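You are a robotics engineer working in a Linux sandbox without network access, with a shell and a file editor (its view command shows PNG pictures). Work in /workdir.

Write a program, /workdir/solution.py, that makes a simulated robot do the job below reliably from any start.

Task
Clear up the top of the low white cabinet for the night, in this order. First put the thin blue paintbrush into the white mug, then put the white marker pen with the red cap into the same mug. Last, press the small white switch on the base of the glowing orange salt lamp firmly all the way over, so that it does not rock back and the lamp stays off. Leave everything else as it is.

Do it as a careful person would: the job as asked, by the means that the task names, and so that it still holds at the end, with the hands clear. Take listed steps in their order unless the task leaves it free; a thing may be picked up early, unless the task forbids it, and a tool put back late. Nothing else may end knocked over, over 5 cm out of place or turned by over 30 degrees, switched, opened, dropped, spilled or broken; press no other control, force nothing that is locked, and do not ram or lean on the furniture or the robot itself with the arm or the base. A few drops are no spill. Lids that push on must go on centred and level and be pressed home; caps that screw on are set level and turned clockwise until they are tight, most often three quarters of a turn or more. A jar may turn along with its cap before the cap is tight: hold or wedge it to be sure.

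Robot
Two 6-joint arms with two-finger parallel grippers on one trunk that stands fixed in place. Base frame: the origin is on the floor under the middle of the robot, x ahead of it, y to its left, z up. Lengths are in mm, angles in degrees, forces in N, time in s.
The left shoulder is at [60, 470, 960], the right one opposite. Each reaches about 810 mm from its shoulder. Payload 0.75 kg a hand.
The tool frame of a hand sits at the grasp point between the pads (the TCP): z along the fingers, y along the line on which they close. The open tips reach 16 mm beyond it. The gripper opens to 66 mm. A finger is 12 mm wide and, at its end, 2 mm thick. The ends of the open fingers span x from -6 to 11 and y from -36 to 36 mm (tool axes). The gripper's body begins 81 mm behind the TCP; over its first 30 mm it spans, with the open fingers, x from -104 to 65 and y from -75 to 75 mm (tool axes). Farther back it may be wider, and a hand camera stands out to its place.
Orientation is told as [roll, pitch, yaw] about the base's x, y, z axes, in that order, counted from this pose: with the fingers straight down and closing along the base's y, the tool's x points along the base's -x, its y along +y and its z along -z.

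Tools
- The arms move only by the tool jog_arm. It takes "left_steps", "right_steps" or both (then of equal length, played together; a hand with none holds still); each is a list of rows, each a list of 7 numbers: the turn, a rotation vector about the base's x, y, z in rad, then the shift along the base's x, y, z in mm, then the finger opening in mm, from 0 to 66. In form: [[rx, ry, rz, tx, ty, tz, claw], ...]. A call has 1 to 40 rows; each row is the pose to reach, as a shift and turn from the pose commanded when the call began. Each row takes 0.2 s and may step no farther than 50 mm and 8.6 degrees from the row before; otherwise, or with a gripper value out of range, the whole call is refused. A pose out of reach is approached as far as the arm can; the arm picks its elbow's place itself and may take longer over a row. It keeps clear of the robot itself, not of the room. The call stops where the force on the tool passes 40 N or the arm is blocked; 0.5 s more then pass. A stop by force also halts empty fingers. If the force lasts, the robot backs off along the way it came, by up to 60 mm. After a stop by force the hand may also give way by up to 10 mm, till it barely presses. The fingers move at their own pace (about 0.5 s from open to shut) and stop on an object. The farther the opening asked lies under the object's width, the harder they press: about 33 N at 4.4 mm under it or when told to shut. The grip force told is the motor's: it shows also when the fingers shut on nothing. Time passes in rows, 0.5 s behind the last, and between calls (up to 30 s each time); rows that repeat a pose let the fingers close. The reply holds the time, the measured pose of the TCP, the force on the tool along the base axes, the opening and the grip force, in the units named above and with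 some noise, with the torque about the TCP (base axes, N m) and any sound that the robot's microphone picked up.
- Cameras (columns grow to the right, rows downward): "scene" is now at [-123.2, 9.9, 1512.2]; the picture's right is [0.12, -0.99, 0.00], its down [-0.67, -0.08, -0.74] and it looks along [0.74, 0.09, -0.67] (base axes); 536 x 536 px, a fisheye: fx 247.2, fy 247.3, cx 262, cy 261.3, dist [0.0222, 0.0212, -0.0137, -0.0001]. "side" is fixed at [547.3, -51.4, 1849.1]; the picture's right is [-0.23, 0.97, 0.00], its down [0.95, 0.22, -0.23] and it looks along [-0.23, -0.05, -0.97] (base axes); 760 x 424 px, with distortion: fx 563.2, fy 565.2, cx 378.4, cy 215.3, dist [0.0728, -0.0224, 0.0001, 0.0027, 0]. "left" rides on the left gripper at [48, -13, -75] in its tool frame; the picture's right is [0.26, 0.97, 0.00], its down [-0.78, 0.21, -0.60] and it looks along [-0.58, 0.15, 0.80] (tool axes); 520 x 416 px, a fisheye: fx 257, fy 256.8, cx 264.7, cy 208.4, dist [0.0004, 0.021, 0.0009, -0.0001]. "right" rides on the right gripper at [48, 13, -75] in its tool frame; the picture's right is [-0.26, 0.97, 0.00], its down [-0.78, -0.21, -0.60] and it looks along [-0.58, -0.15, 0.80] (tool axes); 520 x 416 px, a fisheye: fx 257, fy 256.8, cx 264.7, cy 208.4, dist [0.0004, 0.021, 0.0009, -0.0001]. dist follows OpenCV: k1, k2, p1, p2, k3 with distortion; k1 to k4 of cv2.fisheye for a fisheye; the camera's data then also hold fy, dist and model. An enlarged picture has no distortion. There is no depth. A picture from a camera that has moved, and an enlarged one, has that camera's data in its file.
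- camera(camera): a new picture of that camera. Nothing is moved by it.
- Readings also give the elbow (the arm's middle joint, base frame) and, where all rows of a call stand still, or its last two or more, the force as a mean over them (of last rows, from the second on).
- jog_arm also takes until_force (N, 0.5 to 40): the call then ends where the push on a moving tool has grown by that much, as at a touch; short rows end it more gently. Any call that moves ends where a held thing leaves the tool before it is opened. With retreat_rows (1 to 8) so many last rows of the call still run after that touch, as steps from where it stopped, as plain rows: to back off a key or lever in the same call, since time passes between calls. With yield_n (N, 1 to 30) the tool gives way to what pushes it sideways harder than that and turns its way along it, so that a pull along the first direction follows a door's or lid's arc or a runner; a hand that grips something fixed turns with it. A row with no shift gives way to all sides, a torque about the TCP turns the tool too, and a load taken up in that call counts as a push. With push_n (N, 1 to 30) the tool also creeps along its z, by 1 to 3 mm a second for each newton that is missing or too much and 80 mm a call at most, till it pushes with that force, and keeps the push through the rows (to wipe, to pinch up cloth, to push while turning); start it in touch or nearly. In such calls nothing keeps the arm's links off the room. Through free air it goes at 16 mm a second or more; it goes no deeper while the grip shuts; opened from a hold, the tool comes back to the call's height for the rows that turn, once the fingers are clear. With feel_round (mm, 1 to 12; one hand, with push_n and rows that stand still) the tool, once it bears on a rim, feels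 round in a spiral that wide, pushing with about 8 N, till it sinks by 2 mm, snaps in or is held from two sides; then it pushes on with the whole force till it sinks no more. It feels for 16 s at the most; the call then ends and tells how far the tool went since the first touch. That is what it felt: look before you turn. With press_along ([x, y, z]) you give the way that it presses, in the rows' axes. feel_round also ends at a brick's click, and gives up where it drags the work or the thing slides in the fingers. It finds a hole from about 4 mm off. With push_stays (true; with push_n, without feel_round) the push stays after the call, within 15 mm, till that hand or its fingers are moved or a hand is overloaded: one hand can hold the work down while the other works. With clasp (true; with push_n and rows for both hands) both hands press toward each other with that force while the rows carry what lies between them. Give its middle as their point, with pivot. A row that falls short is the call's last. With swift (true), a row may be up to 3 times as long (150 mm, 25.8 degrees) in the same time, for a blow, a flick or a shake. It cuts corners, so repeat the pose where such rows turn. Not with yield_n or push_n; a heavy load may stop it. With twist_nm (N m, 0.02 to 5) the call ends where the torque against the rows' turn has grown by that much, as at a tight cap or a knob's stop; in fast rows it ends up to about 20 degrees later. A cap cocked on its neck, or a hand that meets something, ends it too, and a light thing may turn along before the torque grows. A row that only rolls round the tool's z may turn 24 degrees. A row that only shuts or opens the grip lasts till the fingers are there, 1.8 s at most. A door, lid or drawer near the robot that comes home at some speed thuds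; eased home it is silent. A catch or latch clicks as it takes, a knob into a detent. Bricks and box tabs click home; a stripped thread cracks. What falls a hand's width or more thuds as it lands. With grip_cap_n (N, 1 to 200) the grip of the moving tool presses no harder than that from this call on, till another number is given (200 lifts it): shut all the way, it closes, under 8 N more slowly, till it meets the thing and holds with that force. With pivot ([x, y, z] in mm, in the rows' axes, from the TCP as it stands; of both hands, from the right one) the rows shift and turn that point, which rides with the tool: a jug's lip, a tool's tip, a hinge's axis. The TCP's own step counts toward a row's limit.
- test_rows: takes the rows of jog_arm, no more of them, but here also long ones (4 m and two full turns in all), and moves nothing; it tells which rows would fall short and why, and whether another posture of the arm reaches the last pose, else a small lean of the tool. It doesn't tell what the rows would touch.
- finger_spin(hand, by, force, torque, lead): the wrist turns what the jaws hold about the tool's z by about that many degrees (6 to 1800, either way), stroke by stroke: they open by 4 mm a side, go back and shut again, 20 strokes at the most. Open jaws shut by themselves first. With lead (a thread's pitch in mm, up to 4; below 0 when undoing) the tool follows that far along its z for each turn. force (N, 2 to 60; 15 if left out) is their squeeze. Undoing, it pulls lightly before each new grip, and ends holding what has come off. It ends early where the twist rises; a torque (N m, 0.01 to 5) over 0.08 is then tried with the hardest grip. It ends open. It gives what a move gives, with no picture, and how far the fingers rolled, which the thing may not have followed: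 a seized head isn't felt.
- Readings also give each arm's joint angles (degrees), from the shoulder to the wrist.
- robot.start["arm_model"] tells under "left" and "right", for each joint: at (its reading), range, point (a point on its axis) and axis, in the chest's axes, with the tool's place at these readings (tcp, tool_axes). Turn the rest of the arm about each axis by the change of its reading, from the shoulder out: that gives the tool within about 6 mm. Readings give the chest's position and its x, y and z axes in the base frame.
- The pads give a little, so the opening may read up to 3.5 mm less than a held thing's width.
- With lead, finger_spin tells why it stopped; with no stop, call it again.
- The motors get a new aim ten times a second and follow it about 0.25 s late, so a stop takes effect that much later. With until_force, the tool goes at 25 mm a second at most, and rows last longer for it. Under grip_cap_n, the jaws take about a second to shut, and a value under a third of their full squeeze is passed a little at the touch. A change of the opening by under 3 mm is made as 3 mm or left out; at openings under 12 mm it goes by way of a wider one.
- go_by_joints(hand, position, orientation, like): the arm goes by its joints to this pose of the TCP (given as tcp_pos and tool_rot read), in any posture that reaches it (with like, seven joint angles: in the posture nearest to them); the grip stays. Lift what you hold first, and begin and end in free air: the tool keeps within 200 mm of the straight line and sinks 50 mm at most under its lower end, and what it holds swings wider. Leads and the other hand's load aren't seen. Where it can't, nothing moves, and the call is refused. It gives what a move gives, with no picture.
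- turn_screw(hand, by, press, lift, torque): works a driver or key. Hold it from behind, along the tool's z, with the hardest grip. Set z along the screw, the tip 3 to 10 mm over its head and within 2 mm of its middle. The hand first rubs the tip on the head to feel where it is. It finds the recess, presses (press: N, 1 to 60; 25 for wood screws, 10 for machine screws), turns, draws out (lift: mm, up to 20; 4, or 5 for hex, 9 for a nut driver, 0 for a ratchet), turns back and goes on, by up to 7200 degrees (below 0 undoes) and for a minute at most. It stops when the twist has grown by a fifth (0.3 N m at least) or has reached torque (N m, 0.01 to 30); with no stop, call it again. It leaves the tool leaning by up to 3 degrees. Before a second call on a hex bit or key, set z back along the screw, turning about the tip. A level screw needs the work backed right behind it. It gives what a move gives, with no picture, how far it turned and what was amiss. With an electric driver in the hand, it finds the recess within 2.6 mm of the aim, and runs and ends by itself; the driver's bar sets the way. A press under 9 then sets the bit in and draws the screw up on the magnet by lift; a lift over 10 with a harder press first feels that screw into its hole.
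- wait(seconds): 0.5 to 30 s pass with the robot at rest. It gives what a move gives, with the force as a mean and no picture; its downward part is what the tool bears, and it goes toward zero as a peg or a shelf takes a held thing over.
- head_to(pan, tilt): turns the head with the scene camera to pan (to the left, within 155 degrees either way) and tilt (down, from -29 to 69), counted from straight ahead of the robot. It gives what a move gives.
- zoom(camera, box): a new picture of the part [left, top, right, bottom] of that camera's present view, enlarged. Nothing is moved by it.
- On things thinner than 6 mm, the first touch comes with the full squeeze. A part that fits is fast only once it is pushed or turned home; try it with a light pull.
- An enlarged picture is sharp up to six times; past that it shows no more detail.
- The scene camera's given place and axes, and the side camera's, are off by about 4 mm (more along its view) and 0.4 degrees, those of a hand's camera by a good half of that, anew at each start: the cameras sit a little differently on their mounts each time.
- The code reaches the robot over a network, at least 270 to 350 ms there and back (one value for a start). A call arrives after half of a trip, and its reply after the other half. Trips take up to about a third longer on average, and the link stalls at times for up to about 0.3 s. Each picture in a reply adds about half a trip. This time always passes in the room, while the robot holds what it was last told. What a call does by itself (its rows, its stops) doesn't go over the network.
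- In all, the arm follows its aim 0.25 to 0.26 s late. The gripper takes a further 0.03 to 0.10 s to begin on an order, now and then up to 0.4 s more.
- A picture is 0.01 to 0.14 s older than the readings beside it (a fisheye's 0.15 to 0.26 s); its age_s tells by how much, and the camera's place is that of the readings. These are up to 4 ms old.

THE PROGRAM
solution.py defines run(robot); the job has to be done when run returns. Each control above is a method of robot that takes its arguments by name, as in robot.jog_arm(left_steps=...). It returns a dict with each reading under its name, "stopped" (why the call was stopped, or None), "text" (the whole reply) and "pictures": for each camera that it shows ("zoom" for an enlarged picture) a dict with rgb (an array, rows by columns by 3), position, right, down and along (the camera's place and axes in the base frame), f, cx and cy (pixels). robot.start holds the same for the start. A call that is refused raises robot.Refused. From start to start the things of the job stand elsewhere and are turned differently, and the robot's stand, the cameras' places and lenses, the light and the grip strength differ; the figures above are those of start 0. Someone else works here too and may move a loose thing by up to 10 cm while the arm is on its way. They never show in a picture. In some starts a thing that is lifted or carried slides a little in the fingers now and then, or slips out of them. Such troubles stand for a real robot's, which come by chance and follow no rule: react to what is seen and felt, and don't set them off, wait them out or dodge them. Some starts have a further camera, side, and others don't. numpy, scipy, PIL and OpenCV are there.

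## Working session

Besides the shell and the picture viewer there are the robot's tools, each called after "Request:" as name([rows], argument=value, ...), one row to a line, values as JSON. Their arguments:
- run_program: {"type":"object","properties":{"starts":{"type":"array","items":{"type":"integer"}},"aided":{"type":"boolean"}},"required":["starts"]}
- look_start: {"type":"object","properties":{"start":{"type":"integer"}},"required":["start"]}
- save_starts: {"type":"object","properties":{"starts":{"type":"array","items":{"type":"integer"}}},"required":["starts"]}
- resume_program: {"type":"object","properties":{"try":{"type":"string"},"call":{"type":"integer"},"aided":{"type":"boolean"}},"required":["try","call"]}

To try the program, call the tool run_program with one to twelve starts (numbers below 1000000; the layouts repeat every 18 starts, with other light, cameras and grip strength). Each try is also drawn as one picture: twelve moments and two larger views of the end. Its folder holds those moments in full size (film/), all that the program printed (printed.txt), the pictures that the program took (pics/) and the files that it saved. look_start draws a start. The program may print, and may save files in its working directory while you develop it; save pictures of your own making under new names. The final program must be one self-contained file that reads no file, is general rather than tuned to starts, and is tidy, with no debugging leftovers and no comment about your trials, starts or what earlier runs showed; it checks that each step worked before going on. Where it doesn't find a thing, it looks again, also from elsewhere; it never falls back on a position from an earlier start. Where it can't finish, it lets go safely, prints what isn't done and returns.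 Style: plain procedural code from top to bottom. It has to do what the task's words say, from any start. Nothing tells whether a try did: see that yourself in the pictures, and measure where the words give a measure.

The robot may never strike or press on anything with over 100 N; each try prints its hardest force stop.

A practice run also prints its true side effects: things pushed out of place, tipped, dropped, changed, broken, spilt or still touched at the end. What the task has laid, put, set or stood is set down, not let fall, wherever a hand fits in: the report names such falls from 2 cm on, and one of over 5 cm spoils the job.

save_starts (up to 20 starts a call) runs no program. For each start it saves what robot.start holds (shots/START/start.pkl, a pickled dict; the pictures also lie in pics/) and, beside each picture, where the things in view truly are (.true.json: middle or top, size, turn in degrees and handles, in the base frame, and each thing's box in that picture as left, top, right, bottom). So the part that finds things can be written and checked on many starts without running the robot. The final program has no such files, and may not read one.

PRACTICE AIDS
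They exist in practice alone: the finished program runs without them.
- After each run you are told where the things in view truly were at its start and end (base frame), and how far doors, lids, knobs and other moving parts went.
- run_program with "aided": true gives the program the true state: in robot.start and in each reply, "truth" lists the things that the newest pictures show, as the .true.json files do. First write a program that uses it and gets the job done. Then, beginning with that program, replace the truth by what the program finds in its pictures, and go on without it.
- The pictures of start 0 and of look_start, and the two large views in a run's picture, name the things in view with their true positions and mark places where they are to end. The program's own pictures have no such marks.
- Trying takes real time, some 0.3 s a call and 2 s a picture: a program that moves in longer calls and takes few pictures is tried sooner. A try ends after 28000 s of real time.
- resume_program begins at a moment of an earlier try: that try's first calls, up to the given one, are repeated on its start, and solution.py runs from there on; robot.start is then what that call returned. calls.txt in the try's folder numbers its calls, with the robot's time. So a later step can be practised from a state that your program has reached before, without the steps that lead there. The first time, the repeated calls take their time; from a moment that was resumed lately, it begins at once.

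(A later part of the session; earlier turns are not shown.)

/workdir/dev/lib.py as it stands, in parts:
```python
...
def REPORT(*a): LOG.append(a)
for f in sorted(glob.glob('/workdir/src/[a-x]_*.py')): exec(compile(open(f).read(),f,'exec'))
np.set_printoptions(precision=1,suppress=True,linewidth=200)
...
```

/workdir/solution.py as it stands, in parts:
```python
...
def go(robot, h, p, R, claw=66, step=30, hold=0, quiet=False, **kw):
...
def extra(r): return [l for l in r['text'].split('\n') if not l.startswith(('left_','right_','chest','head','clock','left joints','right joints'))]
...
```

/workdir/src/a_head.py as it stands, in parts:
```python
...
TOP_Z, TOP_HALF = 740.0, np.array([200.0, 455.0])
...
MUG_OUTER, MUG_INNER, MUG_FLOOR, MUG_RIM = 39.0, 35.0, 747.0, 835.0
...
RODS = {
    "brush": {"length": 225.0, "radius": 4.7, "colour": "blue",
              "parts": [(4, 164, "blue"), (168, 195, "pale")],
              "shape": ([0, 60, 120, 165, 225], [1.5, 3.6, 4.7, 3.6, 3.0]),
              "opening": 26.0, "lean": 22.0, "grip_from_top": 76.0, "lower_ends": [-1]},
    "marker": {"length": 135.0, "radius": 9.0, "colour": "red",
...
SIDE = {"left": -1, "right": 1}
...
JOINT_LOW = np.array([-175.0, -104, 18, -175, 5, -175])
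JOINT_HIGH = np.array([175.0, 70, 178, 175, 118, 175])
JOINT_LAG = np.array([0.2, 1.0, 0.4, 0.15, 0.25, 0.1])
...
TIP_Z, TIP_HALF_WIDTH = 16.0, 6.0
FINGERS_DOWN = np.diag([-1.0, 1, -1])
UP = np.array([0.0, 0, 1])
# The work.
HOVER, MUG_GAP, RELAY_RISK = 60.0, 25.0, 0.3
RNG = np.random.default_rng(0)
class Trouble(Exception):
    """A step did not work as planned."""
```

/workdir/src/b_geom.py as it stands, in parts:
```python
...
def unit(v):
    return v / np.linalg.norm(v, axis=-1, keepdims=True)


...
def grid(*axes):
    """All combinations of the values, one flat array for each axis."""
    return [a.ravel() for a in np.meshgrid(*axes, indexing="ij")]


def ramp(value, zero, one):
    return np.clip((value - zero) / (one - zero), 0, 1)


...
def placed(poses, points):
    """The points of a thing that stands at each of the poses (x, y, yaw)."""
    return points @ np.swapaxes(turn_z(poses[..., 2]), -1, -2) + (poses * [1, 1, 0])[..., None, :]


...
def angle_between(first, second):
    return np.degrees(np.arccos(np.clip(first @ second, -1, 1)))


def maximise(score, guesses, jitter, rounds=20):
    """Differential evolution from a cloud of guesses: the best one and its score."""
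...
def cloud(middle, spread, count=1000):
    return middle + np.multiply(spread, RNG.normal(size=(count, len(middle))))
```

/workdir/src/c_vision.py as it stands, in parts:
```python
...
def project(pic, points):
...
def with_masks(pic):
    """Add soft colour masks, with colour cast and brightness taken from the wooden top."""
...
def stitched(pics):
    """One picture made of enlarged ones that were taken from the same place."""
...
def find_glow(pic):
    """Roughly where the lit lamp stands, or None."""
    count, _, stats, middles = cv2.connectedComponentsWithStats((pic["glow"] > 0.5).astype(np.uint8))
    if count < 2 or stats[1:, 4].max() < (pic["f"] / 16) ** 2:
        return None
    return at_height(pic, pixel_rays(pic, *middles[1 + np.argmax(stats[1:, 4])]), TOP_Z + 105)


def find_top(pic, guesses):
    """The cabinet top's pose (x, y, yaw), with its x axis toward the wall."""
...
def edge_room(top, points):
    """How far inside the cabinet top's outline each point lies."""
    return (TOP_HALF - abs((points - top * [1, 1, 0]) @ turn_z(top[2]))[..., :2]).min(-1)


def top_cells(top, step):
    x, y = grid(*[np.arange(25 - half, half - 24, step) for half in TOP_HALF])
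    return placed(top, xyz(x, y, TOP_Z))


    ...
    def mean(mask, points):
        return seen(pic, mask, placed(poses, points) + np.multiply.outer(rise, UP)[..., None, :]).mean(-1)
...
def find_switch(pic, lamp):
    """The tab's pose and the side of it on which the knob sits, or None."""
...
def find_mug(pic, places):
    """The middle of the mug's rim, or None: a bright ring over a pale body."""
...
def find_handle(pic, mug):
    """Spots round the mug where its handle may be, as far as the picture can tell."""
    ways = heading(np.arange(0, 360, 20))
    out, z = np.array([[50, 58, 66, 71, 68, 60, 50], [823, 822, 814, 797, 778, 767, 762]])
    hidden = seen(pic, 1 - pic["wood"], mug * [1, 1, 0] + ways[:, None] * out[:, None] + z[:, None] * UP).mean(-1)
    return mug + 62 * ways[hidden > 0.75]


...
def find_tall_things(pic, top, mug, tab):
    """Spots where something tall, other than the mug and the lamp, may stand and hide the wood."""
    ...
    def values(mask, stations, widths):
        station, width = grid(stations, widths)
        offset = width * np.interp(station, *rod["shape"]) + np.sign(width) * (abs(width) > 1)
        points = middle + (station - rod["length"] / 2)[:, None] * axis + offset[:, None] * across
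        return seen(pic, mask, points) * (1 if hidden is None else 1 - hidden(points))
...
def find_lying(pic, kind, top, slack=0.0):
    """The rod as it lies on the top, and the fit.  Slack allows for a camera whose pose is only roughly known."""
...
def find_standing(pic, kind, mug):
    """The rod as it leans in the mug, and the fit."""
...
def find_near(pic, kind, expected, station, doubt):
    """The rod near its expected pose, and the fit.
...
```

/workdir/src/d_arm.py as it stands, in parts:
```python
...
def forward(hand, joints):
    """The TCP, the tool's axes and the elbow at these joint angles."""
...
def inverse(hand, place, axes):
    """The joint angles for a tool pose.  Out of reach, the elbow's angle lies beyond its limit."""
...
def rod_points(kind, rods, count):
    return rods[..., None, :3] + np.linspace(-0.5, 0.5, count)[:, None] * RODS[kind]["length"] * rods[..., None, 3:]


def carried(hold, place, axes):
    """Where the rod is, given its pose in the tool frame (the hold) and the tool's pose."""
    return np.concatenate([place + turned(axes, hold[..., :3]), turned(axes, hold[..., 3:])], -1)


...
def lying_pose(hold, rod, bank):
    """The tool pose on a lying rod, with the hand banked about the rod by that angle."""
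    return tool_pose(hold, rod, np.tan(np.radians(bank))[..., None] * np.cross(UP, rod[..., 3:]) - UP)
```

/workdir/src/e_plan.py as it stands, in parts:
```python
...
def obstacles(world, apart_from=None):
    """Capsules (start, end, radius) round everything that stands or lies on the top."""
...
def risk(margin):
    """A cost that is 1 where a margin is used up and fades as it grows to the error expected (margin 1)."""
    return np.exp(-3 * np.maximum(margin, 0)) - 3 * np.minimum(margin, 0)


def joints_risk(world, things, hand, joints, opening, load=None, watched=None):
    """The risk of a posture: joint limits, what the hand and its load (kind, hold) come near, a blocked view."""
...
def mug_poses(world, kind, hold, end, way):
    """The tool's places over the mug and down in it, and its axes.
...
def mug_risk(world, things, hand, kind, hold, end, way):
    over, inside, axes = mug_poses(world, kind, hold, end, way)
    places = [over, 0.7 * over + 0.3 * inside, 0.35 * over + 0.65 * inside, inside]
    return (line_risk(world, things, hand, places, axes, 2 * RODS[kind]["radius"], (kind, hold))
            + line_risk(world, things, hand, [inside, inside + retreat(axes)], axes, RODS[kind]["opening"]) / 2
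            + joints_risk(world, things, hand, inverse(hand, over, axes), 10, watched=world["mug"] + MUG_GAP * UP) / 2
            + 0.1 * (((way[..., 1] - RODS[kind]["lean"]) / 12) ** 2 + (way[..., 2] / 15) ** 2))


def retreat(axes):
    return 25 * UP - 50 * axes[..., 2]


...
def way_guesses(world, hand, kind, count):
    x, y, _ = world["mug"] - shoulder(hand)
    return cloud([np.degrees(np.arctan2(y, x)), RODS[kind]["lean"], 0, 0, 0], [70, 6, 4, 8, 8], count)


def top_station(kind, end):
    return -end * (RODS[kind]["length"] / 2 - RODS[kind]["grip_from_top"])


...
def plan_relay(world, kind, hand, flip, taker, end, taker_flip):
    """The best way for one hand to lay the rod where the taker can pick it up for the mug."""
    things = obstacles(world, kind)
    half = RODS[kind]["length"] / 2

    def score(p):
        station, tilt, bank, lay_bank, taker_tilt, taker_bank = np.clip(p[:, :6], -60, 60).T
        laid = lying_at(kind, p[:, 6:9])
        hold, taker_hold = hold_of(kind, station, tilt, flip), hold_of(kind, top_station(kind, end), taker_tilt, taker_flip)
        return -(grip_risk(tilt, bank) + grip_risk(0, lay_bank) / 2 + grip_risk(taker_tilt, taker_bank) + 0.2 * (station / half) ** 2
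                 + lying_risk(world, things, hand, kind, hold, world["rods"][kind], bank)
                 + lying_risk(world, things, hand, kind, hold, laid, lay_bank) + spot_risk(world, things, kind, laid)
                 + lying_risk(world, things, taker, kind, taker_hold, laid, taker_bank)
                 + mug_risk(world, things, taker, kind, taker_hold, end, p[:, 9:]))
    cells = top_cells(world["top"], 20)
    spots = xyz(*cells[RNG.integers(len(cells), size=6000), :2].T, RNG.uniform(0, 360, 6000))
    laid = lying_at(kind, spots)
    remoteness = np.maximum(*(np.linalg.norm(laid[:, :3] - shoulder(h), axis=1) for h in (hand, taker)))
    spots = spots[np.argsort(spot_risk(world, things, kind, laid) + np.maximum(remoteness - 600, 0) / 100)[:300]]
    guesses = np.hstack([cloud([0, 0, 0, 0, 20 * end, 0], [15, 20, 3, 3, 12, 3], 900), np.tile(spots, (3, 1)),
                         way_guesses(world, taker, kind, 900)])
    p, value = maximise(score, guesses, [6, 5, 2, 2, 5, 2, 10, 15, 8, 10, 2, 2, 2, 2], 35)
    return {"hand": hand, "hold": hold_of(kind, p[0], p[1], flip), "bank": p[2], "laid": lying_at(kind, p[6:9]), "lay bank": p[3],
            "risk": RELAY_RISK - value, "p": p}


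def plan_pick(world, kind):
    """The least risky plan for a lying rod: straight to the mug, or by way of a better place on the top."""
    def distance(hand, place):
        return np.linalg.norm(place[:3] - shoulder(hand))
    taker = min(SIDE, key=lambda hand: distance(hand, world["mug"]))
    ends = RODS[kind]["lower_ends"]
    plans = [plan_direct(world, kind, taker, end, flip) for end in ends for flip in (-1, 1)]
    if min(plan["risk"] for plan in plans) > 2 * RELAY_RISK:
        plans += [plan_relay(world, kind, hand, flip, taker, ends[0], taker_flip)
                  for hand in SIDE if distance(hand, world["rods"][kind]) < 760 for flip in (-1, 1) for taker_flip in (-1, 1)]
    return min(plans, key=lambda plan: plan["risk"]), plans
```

```bash
cd /workdir; python3 - <<'E'
s=open('src/e_plan.py').read()
s=s.replace('''            + 0.1 * (((way[..., 1] - RODS[kind]["lean"]) / 12) ** 2 + (way[..., 2] / 15) ** 2))''','''            + 0.1 * (((way[..., 1] - RODS[kind]["lean"]) / 12) ** 2 + (way[..., 2] / 15) ** 2)
            + np.maximum(np.hypot(way[..., 3], way[..., 4]) + RODS[kind]["radius"] - MUG_INNER, 0))''')
s=s.replace('''            "risk": RELAY_RISK - value, "p": p}''','''            "risk": RELAY_RISK - value}''')
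s=s.replace('''    return min(plans, key=lambda plan: plan["risk"]), plans

''','''    REPORT("plans", kind, [round(plan["risk"], 2) for plan in plans])
    return min(plans, key=lambda plan: plan["risk"])


def plan_way(world, kind, hand, hold, end):
    """The best way into the mug for a rod that is in the hand."""
    things = obstacles(world, kind)
    now = joints_of(world, hand)

    def score(ways):
        over, _, axes = mug_poses(world, kind, hold, end, ways)
        return -mug_risk(world, things, hand, kind, hold, end, ways) - abs(inverse(hand, over, axes) - now).sum(-1) / 4000
    way, value = maximise(score, way_guesses(world, hand, kind, 1000), [6, 2, 2, 2, 2])
    REPORT("way", way, round(-value, 2))
    if -value > MOST_RISK:
        raise Trouble(f"there is no safe way to bring the {kind} into the mug")
    return way


def plan_path(world, hand, goal, load):
    """A path of joint angles round the things.  A load is kept low and over the top."""
    things, start = obstacles(world, load and load[0]), joints_of(world, hand)
    share = np.linspace(0, 1, 30)[:, None]

    def paths(bends):
        return (start + share * (goal - start) + np.sin(np.pi * share) * bends[..., None, :6]
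                + np.sin(2 * np.pi * share) * bends[..., None, 6:])

    def score(bends):
        joints = paths(bends)
        place, axes, _ = forward(hand, joints)
        risks = joints_risk(world, things, hand, joints, world["opening"][hand], load) + risk((place[..., 2] - TOP_Z - TIP_Z) / 30)
        if load:
            rod = carried(load[1], place, axes)
            risks += (risk((rod_points(load[0], rod, 2)[..., 2].min(-1) - TOP_Z) / 30) + (rod[..., 2] - TOP_Z) / 1500
                      + 0.15 * ramp(edge_room(world["top"], rod[..., :3]), 140, -40))
        return -(risks + risks ** 2).mean(-1) - 2e-5 * (bends ** 2).sum(-1)
    bends, value = maximise(score, np.vstack([np.zeros(12), cloud(np.zeros(12), np.repeat([18, 7], 6), 300)]), 2, 15)
    REPORT("path", hand, round(-value, 2), "worst", round(joints_risk(world, things, hand, paths(bends), world["opening"][hand], load).max(), 2), bends)
    return paths(bends)

''')
open('src/e_plan.py','w').write(s)
s=open('src/a_head.py').read()
s=s.replace('HOVER, MUG_GAP, RELAY_RISK = 60.0, 25.0, 0.3','HOVER, LIFT, MUG_GAP = 60.0, 40.0, 25.0\nRELAY_RISK, MOST_RISK, ATTEMPTS = 0.3, 3.0, 14\nSWITCH_OPENING, SWITCH_PITCH = 24.0, 42.0')
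open('src/a_head.py','w').write(s)
E
cat > src/f_move.py <<'E'

# ---------------------------------------------------------------- moving

def pose_of(world, hand):
    turn = Rotation.from_euler("xyz", world["reply"][hand + "_tool_rot"], degrees=True)
    return np.array(world["reply"][hand + "_tcp_pos"]), turn.as_matrix() @ FINGERS_DOWN


def joints_of(world, hand):
    return inverse(hand, *pose_of(world, hand))


def jog(robot, world, hand, rows):
    world["reply"] = robot.jog_arm(**{hand + "_steps": [[*map(float, row), float(world["opening"][hand])] for row in rows]})
    if world["reply"]["stopped"]:
        world["trail"][hand] = np.zeros(6)
        raise Trouble(f"the {hand} arm stopped: {world['reply']['stopped']}")


def set_fingers(robot, world, hand, opening):
    """Open or shut the fingers, and tell how wide they stand then."""
    world["opening"][hand] = opening
    jog(robot, world, hand, np.zeros((3, 6)))
    return world["reply"][hand + "_gripper_width"]


def follow(robot, world, hand, path, pace=1.0):
    """Lead the arm through these joint angles.  Each joint trails its aim by its friction, so the aims run ahead."""
    path = np.vstack([joints_of(world, hand), path])
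    places, axes, _ = forward(hand, path)
    turns = np.degrees(Rotation.from_matrix(axes[1:] @ np.swapaxes(axes[:-1], 1, 2)).magnitude())
    length = np.append(0, np.cumsum(np.maximum(np.linalg.norm(np.diff(places, axis=0), axis=1) / 22, turns / 4.5) / pace + 1e-6))
    marks = np.linspace(0, length[-1], int(length[-1]) + 2)
    path = np.stack([np.interp(marks, length, angles) for angles in path.T], -1)
    trails = [world["trail"][hand]]
    for step in np.diff(path, axis=0):
        trails.append(np.clip(trails[-1] + step / 0.25, -1, 1))
    world["trail"][hand] = trails[-1]
    places, axes, _ = forward(hand, path + JOINT_LAG * trails)
    for first in range(0, len(path) - 1, 40):
        rows = slice(first + 1, first + 41)
        jog(robot, world, hand, np.hstack([Rotation.from_matrix(axes[rows] @ axes[first].T).as_rotvec(), places[rows] - places[first]]))


def shift_by(robot, world, hand, shift, pace=0.5):
    place, axes = pose_of(world, hand)
    follow(robot, world, hand, inverse(hand, np.linspace(place, place + shift, 6)[1:], axes), pace)


def move_to(robot, world, hand, place, axes, within=2.0):
    """Go straight to a pose near by, and correct until the readings agree."""
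    for _ in range(5):
        path = inverse(hand, np.linspace(pose_of(world, hand)[0], place, 4)[1:], axes)
        if (path < JOINT_LOW).any() or (path > JOINT_HIGH).any() or abs(path[-1] - joints_of(world, hand)).max() > 100:
            raise Trouble(f"the {hand} arm can't reach its place")
        follow(robot, world, hand, path, 0.6)
        REPORT("  move", pose_of(world, hand)[0] - place)
        if np.linalg.norm(pose_of(world, hand)[0] - place) < within:
            break


def travel(robot, world, hand, place, axes, load=None):
    follow(robot, world, hand, plan_path(world, hand, inverse(hand, place, axes), load))
    REPORT("  travel", pose_of(world, hand)[0] - place)


def sink(robot, world, hand, goal, beyond):
    """Sink toward the goal in small steps till the hand no longer follows.  Tells how far over the goal it ends."""
    slope = (goal - pose_of(world, hand)[0]) / (pose_of(world, hand)[0][2] - goal[2])
    shift_by(robot, world, hand, 8 * slope)
    pressed = 0.0
    while pressed < 3.5 and (height := pose_of(world, hand)[0][2] - goal[2]) > -beyond:
        step = 7 if height > 18 and not pressed else 3
        shift_by(robot, world, hand, step * slope if height > 0 else -step * UP)
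        sunk = height - (pose_of(world, hand)[0][2] - goal[2])
        pressed = pressed + step - sunk if sunk < 0.65 * step else 0.0
        REPORT("  sink", round(height - sunk, 1), round(sunk, 1), (pose_of(world, hand)[0] - goal)[:2], world["reply"][hand + "_contact_force"])
    return pose_of(world, hand)[0][2] - goal[2]


def park_place(hand):
    return xyz(220, -450 * SIDE[hand], 1090)


def park(robot, world):
    """Take both hands out of the head camera's view of the top."""
    for hand in SIDE:
        if np.linalg.norm(pose_of(world, hand)[0] - park_place(hand)) < 40:
            continue
        if "tall" in world:
            travel(robot, world, hand, park_place(hand), FINGERS_DOWN)
        else:
            follow(robot, world, hand, np.linspace(joints_of(world, hand), inverse(hand, park_place(hand), FINGERS_DOWN), 30))


E
cat > src/g_look.py <<'E'
# ---------------------------------------------------------------- looking

def camera_view(robot, camera):
    return with_masks(robot.camera(camera=camera)["pictures"][camera])


def scene_zoom(robot, world, points):
    """An enlarged picture of the head camera that takes in these points."""
    pixels, size = project(world["wide"], points), world["wide"]["rgb"].shape[0]
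    width = int(min(np.ptp(pixels, axis=0).max(), size / 2))
    left, top = np.clip((pixels.min(0) + pixels.max(0) - width) / 2, 0, size - 1 - width).astype(int).tolist()
    pic = robot.zoom(camera="scene", box=[left, top, left + width, top + width])["pictures"]["zoom"]
    return {**pic, "position": pic["position"] + world["shift"]}


def face_cabinet(robot, world):
    """Turn the head to the lit lamp and find the cabinet top under it."""
    for pan in (0, 40, -40, 0):
        robot.head_to(pan=pan, tilt=HEAD_TILT)
        pic = camera_view(robot, "scene")
        lamp = find_glow(pic)
        if lamp is None:
            continue
        x, y, _ = lamp - pic["position"]
        robot.head_to(pan=float(np.degrees(np.arctan2(y, x))), tilt=HEAD_TILT)
        world["wide"] = camera_view(robot, "scene")
        world["eye"] = world["wide"]["position"]
        world["top"] = find_top(world["wide"], cloud(lamp * [1, 1, 0], [80, 150, 45], 5000))
        if world["top"] is not None:
            return
    raise Trouble("the cabinet with the lit lamp is not to be seen")


def survey(robot, world):
    """Find everything on the top afresh, with the hands out of the way."""
    park(robot, world)
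    thirds = [placed(world["top"], xyz(*grid([-220, 200], [y - 190, y + 190], [TOP_Z]))) for y in (-300, 0, 300)]
    pic = world["view"] = with_masks(stitched([scene_zoom(robot, world, np.vstack([part, part[2:] + 130 * UP])) for part in thirds]))
    top, lamp = find_top(pic, cloud(world["top"], [8, 8, 1], 200)), find_glow(pic)
    switch = None if lamp is None else find_switch(pic, lamp)
    mug = None if top is None else find_mug(pic, top_cells(top, 3))
    if switch is None or mug is None:
        raise Trouble("the lamp's switch or the mug is not to be seen")
    world.update(top=top, tab=switch[0], side=switch[1], mug=mug, handle=find_handle(pic, mug),
                 tall=find_tall_things(pic, top, mug, switch[0]), rods={}, in_mug=set())
    for kind in RODS:
        (lying, lying_fit), (standing, standing_fit) = find_lying(pic, kind, top), find_standing(pic, kind, mug)
        REPORT("survey", kind, "lying", lying, round(lying_fit, 2), "standing", standing, round(standing_fit, 2))
        if standing_fit > max(lying_fit, 0.25):
            world["rods"][kind] = standing
            world["in_mug"].add(kind)
        elif lying_fit > 0.3:
            world["rods"][kind] = lying


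def correct_scene(world, error):
    """The hand camera sees things that much off from where the head camera put them."""
    shift = world["shift"] + error * [1, 1, 0]
    change = shift * min(1, 25 / (np.linalg.norm(shift) + 1e-9)) - world["shift"]
    for place in [world[name] for name in ("shift", "top", "tab", "mug", "handle", "tall")] + list(world["rods"].values()):
        place[..., :3] += change


E
cat > src/h_steps.py <<'E'
# ---------------------------------------------------------------- the steps

def pick_up(robot, world, kind, plan):
    """Take the lying rod, steering by the hand camera."""
    hand, hold, rod = plan["hand"], plan["hold"], world["rods"][kind]
    set_fingers(robot, world, hand, RODS[kind]["opening"])
    place, axes = lying_pose(hold, rod, plan["bank"])
    travel(robot, world, hand, place + HOVER * UP, axes)
    station = -hold[:3] @ hold[3:]
    for look in range(4):
        found, fit = find_lying(camera_view(robot, hand), kind, world["top"], slack=1.0)
        REPORT("look", kind, found, round(fit, 2))
        if fit < 0.2:
            raise Trouble(f"the {kind} is no longer where it lay")
        found = np.append(*level_at(kind, found, station))
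        error = found[:3] - rod[:3] + station * (found[3:] - rod[3:])
        REPORT("  error", error, round(angle_between(found[3:], rod[3:]), 1))
        if np.linalg.norm(error) > 40 or angle_between(found[3:], rod[3:]) > 18:
            raise Trouble(f"the {kind} has been moved")
        if look == 0:
            correct_scene(world, error)
        rod = world["rods"][kind] = found
        place, axes = lying_pose(hold, rod, plan["bank"])
        move_to(robot, world, hand, place + 25 * UP, axes, 1.5)
        if look > 0 and np.linalg.norm(np.cross(error, rod[3:])) < 6:
            break
    height = sink(robot, world, hand, place, 16)
    if height > 16:
        raise Trouble(f"the fingers met something over the {kind}")
    world["held"] = {"hand": hand, "kind": kind, "hold": hold, "home": (rod, plan["bank"])}
    width = set_fingers(robot, world, hand, 0)
    REPORT("grip", kind, "height", round(height, 1), "width", width)
    check_grip(world)
    shift_by(robot, world, hand, LIFT * UP)
    REPORT("lifted", world["reply"][hand + "_gripper_width"])
    check_grip(world)


def level_at(kind, rod, station):
    """The middle and axis of the rod laid level on the top, keeping its point at `station` in place."""
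    axis = unit(rod[3:] * [1, 1, 0])
    x, y, _ = rod[:3] + station * (rod[3:] - axis)
    return xyz(x, y, TOP_Z + RODS[kind]["radius"]), axis


def holding(world):
    held = world["held"]
    return held is not None and world["reply"][held["hand"] + "_gripper_width"] > 0.4 * RODS[held["kind"]]["radius"]


def check_grip(world):
    if not holding(world):
        raise Trouble(f"the {world['held']['kind']} is not in the fingers")


def lay_down(robot, world, rod, bank):
    """Lay the held rod there on the top, and lift the hand off it."""
    hand, kind, hold = (world["held"][key] for key in ("hand", "kind", "hold"))
    place, axes = lying_pose(hold, rod, bank)
    travel(robot, world, hand, place + LIFT * UP, axes, (kind, hold))
    check_grip(world)
    move_to(robot, world, hand, place + 25 * UP, axes, 4)
    sink(robot, world, hand, place, 16)
    world["held"], world["rods"][kind] = None, rod
    set_fingers(robot, world, hand, RODS[kind]["opening"])
    shift_by(robot, world, hand, HOVER * UP)


def stand_in_mug(robot, world, end):
    """Bring the held rod over the mug, line it up by the head camera, set it on the mug's floor and let go."""
    hand, kind, hold = (world["held"][key] for key in ("hand", "kind", "hold"))
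    tip = end * RODS[kind]["length"] / 2
    way = None
    for look in range(8):
        if way is None:
            way = plan_way(world, kind, hand, hold, end)
            over, inside, axes = mug_poses(world, kind, hold, end, way)
            travel(robot, world, hand, over, axes, (kind, hold))
        move_to(robot, world, hand, over, axes, 3)
        check_grip(world)
        pic = with_masks(scene_zoom(robot, world, world["mug"] + xyz(*grid([-130, 130], [-150, 150], [-30, 90]))))
        cells = top_cells(world["top"], 3)
        mug = find_mug(pic, cells[np.linalg.norm((cells - world["mug"])[:, :2], axis=1) < 130])
        if mug is None:
            raise Trouble("the mug is no longer to be seen")
        moved, world["mug"] = mug - world["mug"], mug
        REPORT("mug moved", moved)
        if np.linalg.norm(moved) > 12:
            raise Trouble("the mug has been moved")
        place, now_axes = pose_of(world, hand)
        rod, fit = find_near(pic, kind, carried(hold, place, now_axes), top_station(kind, end), [10, 10, 4, 3, 5])
        REPORT("held", "expected", carried(hold, place, now_axes), "seen", rod, round(fit, 2))
        if fit < 0.25:
            raise Trouble(f"the {kind} is not to be seen in the hand")
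        hold = np.append((rod[:3] - place) @ now_axes, rod[3:] @ now_axes)
        over, inside, axes = mug_poses(world, kind, hold, end, way)
        error = mug + xyz(*way[3:], MUG_GAP) - (rod[:3] + tip * rod[3:])
        REPORT("  tip error", error)
        if np.linalg.norm(error) < 6:
            break
    else:
        raise Trouble(f"the {kind} won't line up with the mug")
    move_to(robot, world, hand, over, axes, 3)
    height = sink(robot, world, hand, inside, 10)
    REPORT("in mug", round(height, 1))
    if height > 25:
        move_to(robot, world, hand, over, axes, 5)
        raise Trouble(f"the {kind} met something on its way into the mug")
    world["held"], world["rods"][kind] = None, carried(hold, *pose_of(world, hand))
    set_fingers(robot, world, hand, RODS[kind]["opening"])
    shift_by(robot, world, hand, retreat(axes))


def move_rod(robot, world, kind):
    if kind not in world["rods"]:
        raise Trouble(f"the {kind} is not to be seen")
    plan = plan_pick(world, kind)
    REPORT("plan", plan)
    if plan["risk"] > MOST_RISK:
        raise Trouble(f"the {kind} lies where no hand can take it safely")
    pick_up(robot, world, kind, plan)
    if "laid" in plan:
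        lay_down(robot, world, plan["laid"], plan["lay bank"])
    else:
        stand_in_mug(robot, world, plan["end"])


def back_off(robot, world):
    """After trouble: lay down what is still held, and lift the hands clear."""
    if holding(world):
        lay_down(robot, world, *world["held"]["home"])
    world["held"] = None
    for hand in SIDE:
        if world["opening"][hand] == 0:
            set_fingers(robot, world, hand, 30)
        if pose_of(world, hand)[0][2] < TOP_Z + HOVER:
            shift_by(robot, world, hand, LIFT * UP)


E
cat > src/i_run.py <<'E'
def run(robot):
    world = {"reply": robot.start, "shift": np.zeros(3), "held": None, "trail": {hand: np.zeros(6) for hand in SIDE},
             "opening": {hand: robot.start[hand + "_gripper_width"] for hand in SIDE}}
    park(robot, world)
    face_cabinet(robot, world)
    for attempt in range(6):
        try:
            survey(robot, world)
            left = [kind for kind in RODS if kind not in world["in_mug"]]
            if not left:
                break
            move_rod(robot, world, left[0])
        except Trouble as trouble:
            print(trouble)
            back_off(robot, world)
    park(robot, world)
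E
sed -i 's/^SWITCH_OPENING, SWITCH_PITCH = 24.0, 42.0/SWITCH_OPENING, SWITCH_PITCH, HEAD_TILT = 24.0, 42.0, 48.0/' src/a_head.py
cat > dev/wrap.py <<'E'


# ---- development wrapper
import time as _time, pickle as _pickle, traceback as _tb
np.set_printoptions(precision=2, suppress=True, linewidth=220)
_S = {"n": 0, "pics": 0, "clock": 0}
_log = open("log.txt", "w")
def REPORT(*a):
    _log.write("[%d p%d %.0fs] " % (_S["n"], _S["pics"], _S["clock"]) + " ".join(str(x) for x in a) + "\n"); _log.flush()
_print = print
def print(*a):
    REPORT("PRINT", *a); _print(*a)
class _Robot:
    def __init__(self, robot):
        self._r = robot; self.start = robot.start; self.Refused = robot.Refused
    def __getattr__(self, name):
        f = getattr(self._r, name)
        def call(**kw):
            r = f(**kw); _S["n"] += 1; _S["clock"] = r.get("clock", _S["clock"])
            _S["pics"] += len(r.get("pictures") or {})
            odd = [l for l in r["text"].split("\n") if any(w in l for w in ("reach", "sound", "heard", "thud", "click", "stop"))]
            if odd: REPORT("TEXT", name, odd)
            if r.get("truth") and r.get("pictures"):
                REPORT("    truth", [(t["name"], t["centre"], t.get("yaw"), t.get("now")) for t in r["truth"] if t["name"] in ("art brush", "marker pen", "mug", "lamp switch")])
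            return r
        return call
_run = run
def run(robot):
    t = _time.time()
    try:
        _run(_Robot(robot))
    except Exception:
        REPORT(_tb.format_exc()); _print("CRASH", _tb.format_exc()[-600:])
    _print("calls", _S["n"], "pics", _S["pics"], "sim %.0f s real %.0f s" % (_S["clock"], _time.time() - t))
E
cat > dev/build.py <<'E'
import glob,sys,re
src=''.join(open(f).read() for f in sorted(glob.glob('/workdir/src/[a-x]_*.py')))
if 'final' in sys.argv:
    src=''.join(l for l in src.splitlines(True) if not l.lstrip().startswith('REPORT('))
    src=re.sub(r'\n{4,}','\n\n\n',src).rstrip()+'\n'
else:
    for f in sys.argv[1:]: src+='\n'+open(f).read()
    src+=open('/workdir/dev/wrap.py').read()
compile(src,'solution.py','exec'); open('/workdir/solution.py','w').write(src); print(len(src.splitlines()),'lines')
E
python3 dev/build.py
```

```text
1027 lines
```

Request:
run_program(starts=[0], aided=true)

```text
start 0: the program ran to its end; ended at 237 s after 160 calls; force stops 0; side effects: brush on the floor; picture: runs/009_start0/film.png
truly, at the start (base frame, mm): art brush middle [488.0, 260.0, 745.0], turned -61.0 degrees; mug middle [460.0, -401.0, 787.0], turned -22.0 degrees; marker pen middle [454.0, -117.0, 749.0], turned 166.0 degrees; lamp switch middle [470.0, 25.0, 764.0], slid to 5.0 (shut -5.0, open 5.0); salt lamp middle [539.0, 20.0, 840.0], turned 90.0 degrees; salt lamp cord middle [643.0, 209.0, 755.0]; lid middle [640.0, -260.0, 950.0], turned 90.0 degrees; salt lamp plug middle [738.0, 260.0, 860.0], turned -90.0 degrees
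truly, at the end (base frame, mm): art brush middle [646.0, -580.0, 5.0], turned -136.0 degrees; mug middle [460.0, -401.0, 787.0], turned -22.0 degrees; marker pen middle [454.0, -117.0, 749.0], turned 166.0 degrees; lamp switch middle [470.0, 25.0, 764.0], slid to 5.0 (shut -5.0, open 5.0)
truly, parts that move: lamp switch slides from -5 (shut) to 5 (open) mm: 5 at the start, 5 to 5 on the way, 5 at the end; left cabinet door turns from 0 (shut) to 105 (open) degrees: 0 at the start, 0 to 0 on the way, 0 at the end; spray bottle trigger turns from 0 (shut) to 20 (open) degrees: -0 at the start, -0 to -0 on the way, -0 at the end
the brush won't line up with the mug
the brush is not to be seen
the brush is not to be seen
the brush is not to be seen
calls 160 pics 41 sim 232 s real 210 s
```

```bash
cd /workdir; wc -l src/*; cut -c1-250 runs/009_start0/log.txt | grep -v truth | head -120; ls runs/009_start0/pics | head -50 | tr '\n' ' '
```

```text
   49 src/a_head.py
   76 src/b_geom.py
  270 src/c_vision.py
   69 src/d_arm.py
  216 src/e_plan.py
   95 src/f_move.py
   63 src/g_look.py
  139 src/h_steps.py
   16 src/i_run.py
  993 total
[9 p5 12s] mug fit 1.0
[9 p5 12s] survey brush lying [478.21 261.54 744.7    0.5   -0.87   0.  ] 0.9 standing [ 395.7  -386.85  837.43   -0.56   -0.21    0.8 ] -0.06
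[9 p5 12s] survey marker lying [ 450.1  -114.59  749.     -0.97    0.25    0.  ] 0.69 standing [ 455.41 -381.9   808.58   -0.18    0.37   -0.91] 0.05
[9 p5 12s] plans brush [np.float64(14.41), np.float64(12.58), np.float64(0.6), np.float64(0.61), np.float64(0.6), np.float64(0.61)]
[9 p5 12s] plan {'hand': 'left', 'hold': array([-8.73,  0.  , 13.69, -0.99,  0.  ,  0.16]), 'bank': np.float64(-0.3317703793596544), 'laid': array([371.32,  84.41, 744.7 ,  -0.01,  -1.  ,   0.  ]), 'lay bank': np.float64(0.04745073697559217), 'risk':
[10 p5 20s] path left 0.0 worst 0.03 [ 0.64 -0.11 -0.26 -0.31 -1.85 -0.58 -0.11 -0.3   1.36 -0.16 -2.78 -0.94]
[11 p5 25s]   travel [-1.28  2.2  -7.17]
[12 p6 25s] look brush [494.36 247.91 744.     0.47  -0.88   0.01] 0.89
[12 p6 25s]   error [ 16.43 -13.48   0.  ] 1.7
[13 p6 27s]   move [-1.71  0.08 -1.77]
[14 p6 28s]   move [ 0.69 -0.82 -0.37]
[15 p7 28s] look brush [496.78 244.06 741.97   0.47  -0.88  -0.03] 0.79
[15 p7 28s]   error [ 2.44 -3.84  0.  ] 0.1
[16 p7 30s]   move [0.55 1.02 0.83]
[18 p7 32s]   sink 15.4 2.2 [ 1.05 -0.18] [-3.5, 2.1, 5.5]
[19 p7 33s]   sink 12.7 2.7 [ 1.85 -0.68] [-0.5, -0.1, 5.6]
[20 p7 34s]   sink 9.3 3.4 [ 0.75 -0.18] [-5.2, 3.5, 6.6]
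[21 p7 35s]   sink 6.6 2.7 [ 1.65 -0.88] [-0.9, 1.2, 5.9]
[22 p7 36s]   sink 2.2 4.4 [ 0.95 -0.78] [-3.1, 2.6, 5.7]
[23 p7 37s]   sink 1.7 0.5 [ 1.25 -0.88] [-3.5, 3.3, 11.3]
[24 p7 38s]   sink 1.6 0.1 [ 1.45 -0.78] [-6.1, 5.1, 14.7]
[25 p7 40s] grip brush height 1.6 width 7.0
[26 p7 41s] lifted 7.0
[26 p7 41s] path left 0.08 worst 0.01 [-14.82  -4.32   0.32  -3.52   2.1    3.26   5.89   1.16  -2.19   0.07   0.69   1.8 ]
[27 p7 46s]   travel [3.52 1.13 5.43]
[28 p7 47s]   move [-0.18 -1.17  2.73]
[30 p7 49s]   sink 14.9 2.9 [-1.38  0.73] [2.1, -1.3, 5.5]
[31 p7 50s]   sink 11.7 3.2 [-1.68  1.03] [2.2, -2.3, 5.3]
[32 p7 51s]   sink 8.4 3.3 [-2.08  1.23] [2.7, -2.4, 6.0]
[33 p7 52s]   sink 4.8 3.6 [-2.38  1.73] [1.0, -1.8, 6.0]
[34 p7 53s]   sink 2.5 2.3 [-2.38  1.73] [0.1, 0.0, 7.0]
[35 p7 54s]   sink 2.4 0.1 [-2.08  1.43] [-3.3, 2.1, 13.5]
[36 p7 55s]   sink 2.5 -0.1 [-1.78  1.03] [-2.0, 1.3, 15.5]
[38 p7 59s] path left 0.0 worst 0.02 [-0.42 -0.75 -0.56  1.08 -2.26 -0.67 -0.47  0.21  0.81  0.43  1.9   0.68]
[39 p7 65s]   travel [ 6.7 -3.6 14.8]
[42 p10 65s] mug fit 1.0
[42 p10 65s] survey brush lying [379.16  98.46 744.7    0.02  -1.     0.  ] 0.84 standing [ 412.4  -400.05  837.46   -0.55   -0.22    0.8 ] -0.07
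[42 p10 65s] survey marker lying [ 464.12 -128.75  749.     -0.96    0.27    0.  ] 0.69 standing [ 450.26 -425.69  812.23   -0.26    0.03   -0.97] 0.05
[42 p10 65s] plans brush [np.float64(0.16), np.float64(0.16)]
[42 p10 65s] plan {'hand': 'right', 'hold': array([-33.79,   0.  ,  27.19,   0.93,   0.  ,  -0.38]), 'bank': np.float64(2.3539600047323175), 'end': -1, 'risk': np.float64(0.16144377843326171)}
[43 p10 70s] path right 0.0 worst 0.03 [ 1.79 -0.35 -0.2   0.07 -0.24 -0.2  -1.8   2.63 -0.33  0.12 -2.07  0.44]
[44 p10 78s]   travel [ -1.49  -4.2  -13.47]
[45 p11 78s] look brush [372.11 106.51 740.3    0.02  -1.     0.1 ] 0.81
[45 p11 78s]   error [-7.13  8.25  0.  ] 0.1
[46 p11 79s]   move [-0.45 -0.25 -0.27]
[47 p12 79s] look brush [373.15 106.9  740.06   0.01  -0.99   0.1 ] 0.81
[47 p12 79s]   error [0.65 0.41 0.  ] 0.5
[48 p12 81s]   move [ 0.1   0.94 -0.27]
[50 p12 83s]   sink 14.8 3.0 [-0.    1.04] [-5.8, -7.8, 5.5]
[51 p12 84s]   sink 10.6 4.2 [-0.3   0.84] [-6.0, -8.0, 6.4]
[52 p12 85s]   sink 8.8 1.8 [-0.    1.84] [0.0, -0.2, 5.1]
[53 p12 86s]   sink 5.3 3.5 [0.2  1.74] [-0.2, 0.1, 4.8]
[54 p12 87s]   sink 3.9 1.4 [0.7  2.04] [2.6, 4.8, 4.4]
[55 p12 88s]   sink 3.4 0.5 [0.7  1.84] [2.0, 2.7, 9.8]
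[56 p12 89s] grip brush height 3.4 width 7.6
[57 p12 91s] lifted 7.6
[57 p12 91s] way [-71.75  17.65  -1.13   0.49  -1.15] 0.12
[57 p12 91s] path right 0.16 worst 0.1 [  5.51  -1.63   4.24  -6.3  -16.08   0.98  -4.73  -9.9    8.42  -9.31   7.68  -2.22]
[58 p12 99s]   travel [ 5.68  5.75 16.66]
[59 p12 100s]   move [-1.72  0.05  1.66]
[60 p13 100s] mug fit 0.97
[60 p13 100s] mug moved [-0.42 -0.54  0.  ]
[60 p13 100s] held expected [ 448.53 -423.5   968.85    0.08   -0.29    0.95] seen [ 451.98 -419.17  966.91    0.02   -0.26    0.97] 0.52
[60 p13 100s]   tip error [-8.95 -1.21  1.68]
[61 p13 102s]   move [-0.27 -1.12 -2.6 ]
[62 p14 102s] mug fit 0.99
[62 p14 102s] mug moved [0.5  1.05 0.  ]
[62 p14 102s] held expected [ 449.63 -425.23  964.58    0.08   -0.29    0.95] seen [ 450.4  -425.34  963.05    0.05   -0.27    0.96] 0.59
[62 p14 102s]   tip error [-3.43  5.55  5.3 ]
[63 p14 103s]   move [1.49 2.38 0.98]
[64 p15 103s] mug fit 0.99
[64 p15 103s] mug moved [-0.04  1.29  0.  ]
[64 p15 103s] held expected [ 452.3  -420.56  968.18    0.07   -0.29    0.95] seen [ 450.56 -417.34  962.85   -0.     -0.23    0.97] 0.64
[64 p15 103s]   tip error [-9.05  3.2   6.73]
[65 p15 105s]   move [-0.45 -0.47 -0.06]
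[66 p16 105s] mug fit 0.98
[66 p16 105s] mug moved [-1.74 -2.45  0.  ]
[66 p16 105s] held expected [ 449.92 -422.18  967.13    0.08   -0.29    0.95] seen [ 447.06 -417.71  959.96   -0.05   -0.16    0.99] 0.81
[66 p16 105s]   tip error [-12.81   8.49  10.92]
[67 p16 108s]   move [-1.12  0.61 -0.41]
[68 p17 108s] mug fit 1.0
[68 p17 108s] mug moved [1.69 0.98 0.  ]
[68 p17 108s] held expected [ 447.49 -423.28  966.93    0.08   -0.3     0.95] seen [ 450.78 -427.75  966.06    0.03   -0.22    0.98] 0.85
[68 p17 108s]   tip error [-5.64 12.95  3.65]
[69 p17 110s]   move [ 1.21 -0.11 -0.08]
[70 p18 110s] mug fit 1.0
[70 p18 110s] mug moved [0.18 0.75 0.  ]
[70 p18 110s] held expected [ 451.61 -423.05  967.23    0.08   -0.3     0.95] seen [ 453.29 -424.95  966.12    0.04   -0.25    0.97] 0.82
[70 p18 110s]   tip error [-6.71  8.    2.85]
[71 p18 112s]   move [ 0.77 -0.71 -0.2 ]
[72 p19 112s] mug fit 0.99
[72 p19 112s] mug moved [-1.81 -1.66  0.  ]
[72 p19 112s] held expected [ 451.32 -422.93  967.09    0.08   -0.3     0.95] seen [ 451.7  -424.    965.85    0.03   -0.24    0.97] 0.83
[72 p19 112s]   tip error [-8.52  5.98  3.32]
[73 p19 113s]   move [-0.75  0.14  0.  ]
[74 p20 113s] mug fit 1.0
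[74 p20 113s] mug moved [0.87 0.8  0.  ]
[74 p20 113s] held expected [ 447.92 -424.02  967.18    0.08   -0.29    0.95] seen [ 450.57 -428.06  967.71    0.07   -0.26    0.96] 0.8
[74 p20 113s]   tip error [-2.12  8.74  0.7 ]
[74 p20 113s] PRINT the brush won't line up with the mug
[74 p20 113s] path right 0.17 worst 0.04 [ 7.    1.64  4.87 -1.46 -5.76  8.61 -2.74  1.87  0.98 12.36  9.28  8.82]
[75 p20 122s]   travel [-3.8  -5.66 -7.27]
[76 p20 123s]   move [ 0.9  -2.06 -0.27]
[78 p20 125s]   sink 14.0 3.6 [ 2.   -0.36] [-12.4, -19.0, 5.7]
[79 p20 126s]   sink 12.0 2.0 [2.2  0.24] [-9.5, -14.0, 5.8]
[80 p20 127s]   sink 8.9 3.1 [2.2  0.24] [-8.8, -14.0, 5.3]
[81 p20 128s]   sink 6.5 2.4 [2.5  0.54] [-7.2, -10.8, 5.7]
[82 p20 129s]   sink 3.1 3.4 [2.3  0.54] [-8.5, -13.9, 5.5]
[83 p20 130s]   sink 2.8 0.3 [2.8  2.04] [-11.1, -18.0, 8.0]
[84 p20 131s]   sink 2.6 0.2 [3.1  3.04] [-10.2, -14.7, 9.6]
[86 p20 135s] path right 0.01 worst 0.04 [ 2.16 -1.65 -1.05  1.26 -2.42 -0.19  4.51 -2.45 -2.8   1.24  3.06  0.38]
[87 p20 144s]   travel [ 1.3  7.  23. ]
[90 p23 144s] mug fit 1.0
[90 p23 144s] survey brush lying [375.55 107.98 744.7   -0.01  -1.     0.  ] 0.82 standing [ 404.51 -390.13  837.75   -0.56   -0.2     0.81] -0.06
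[90 p23 144s] survey marker lying [ 458.04 -119.97  749.     -0.96    0.27    0.  ] 0.69 standing [ 440.74 -400.11  814.42   -0.04    0.03   -1.  ] 0.05
[90 p23 144s] plans brush [np.float64(0.17), np.float64(0.17)]
[90 p23 144s] plan {'hand': 'right', 'hold': array([-33.67,   0.  ,  27.52,   0.92,   0.  ,  -0.39]), 'bank': np.float64(2.6144755283634997), 'end': -1, 'risk': np.float64(0.17387746198428727)}
[91 p23 148s] path right 0.01 worst 0.04 [ 1.06 -0.35 -0.2   0.34 -2.21  1.21 -2.24  2.4   0.25  0.37 -4.38  0.81]
[92 p23 156s]   travel [ -1.33  -3.7  -14.36]
[93 p24 156s] look brush [376.21 109.69 739.75  -0.01  -1.     0.05] 0.8
000_left.json 000_left.png 000_right.json 000_right.png 000_scene.json 000_scene.png 000_side.json 000_side.png 005_scene.json 005_scene.png 007_scene.json 007_scene.png 008_zoom.json 008_zoom.png 009_zoom.json 009_zoom.png 010_zoom.json 010_zoom.png 015_left.json 015_left.png 018_left.json 018_left.png 050_zoom.json 050_zoom.png 051_zoom.json 051_zoom.png 052_zoom.json 052_zoom.png 056_right.json 056_right.png 058_right.json 058_right.png 074_zoom.json 074_zoom.png 076_zoom.json 076_zoom.png 078_zoom.json 078_zoom.png 081_zoom.json 081_zoom.png 083_zoom.json 083_zoom.png 085_zoom.json 085_zoom.png 088_zoom.json 088_zoom.png 090_zoom.json 090_zoom.png 107_zoom.json 107_zoom.png 
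```

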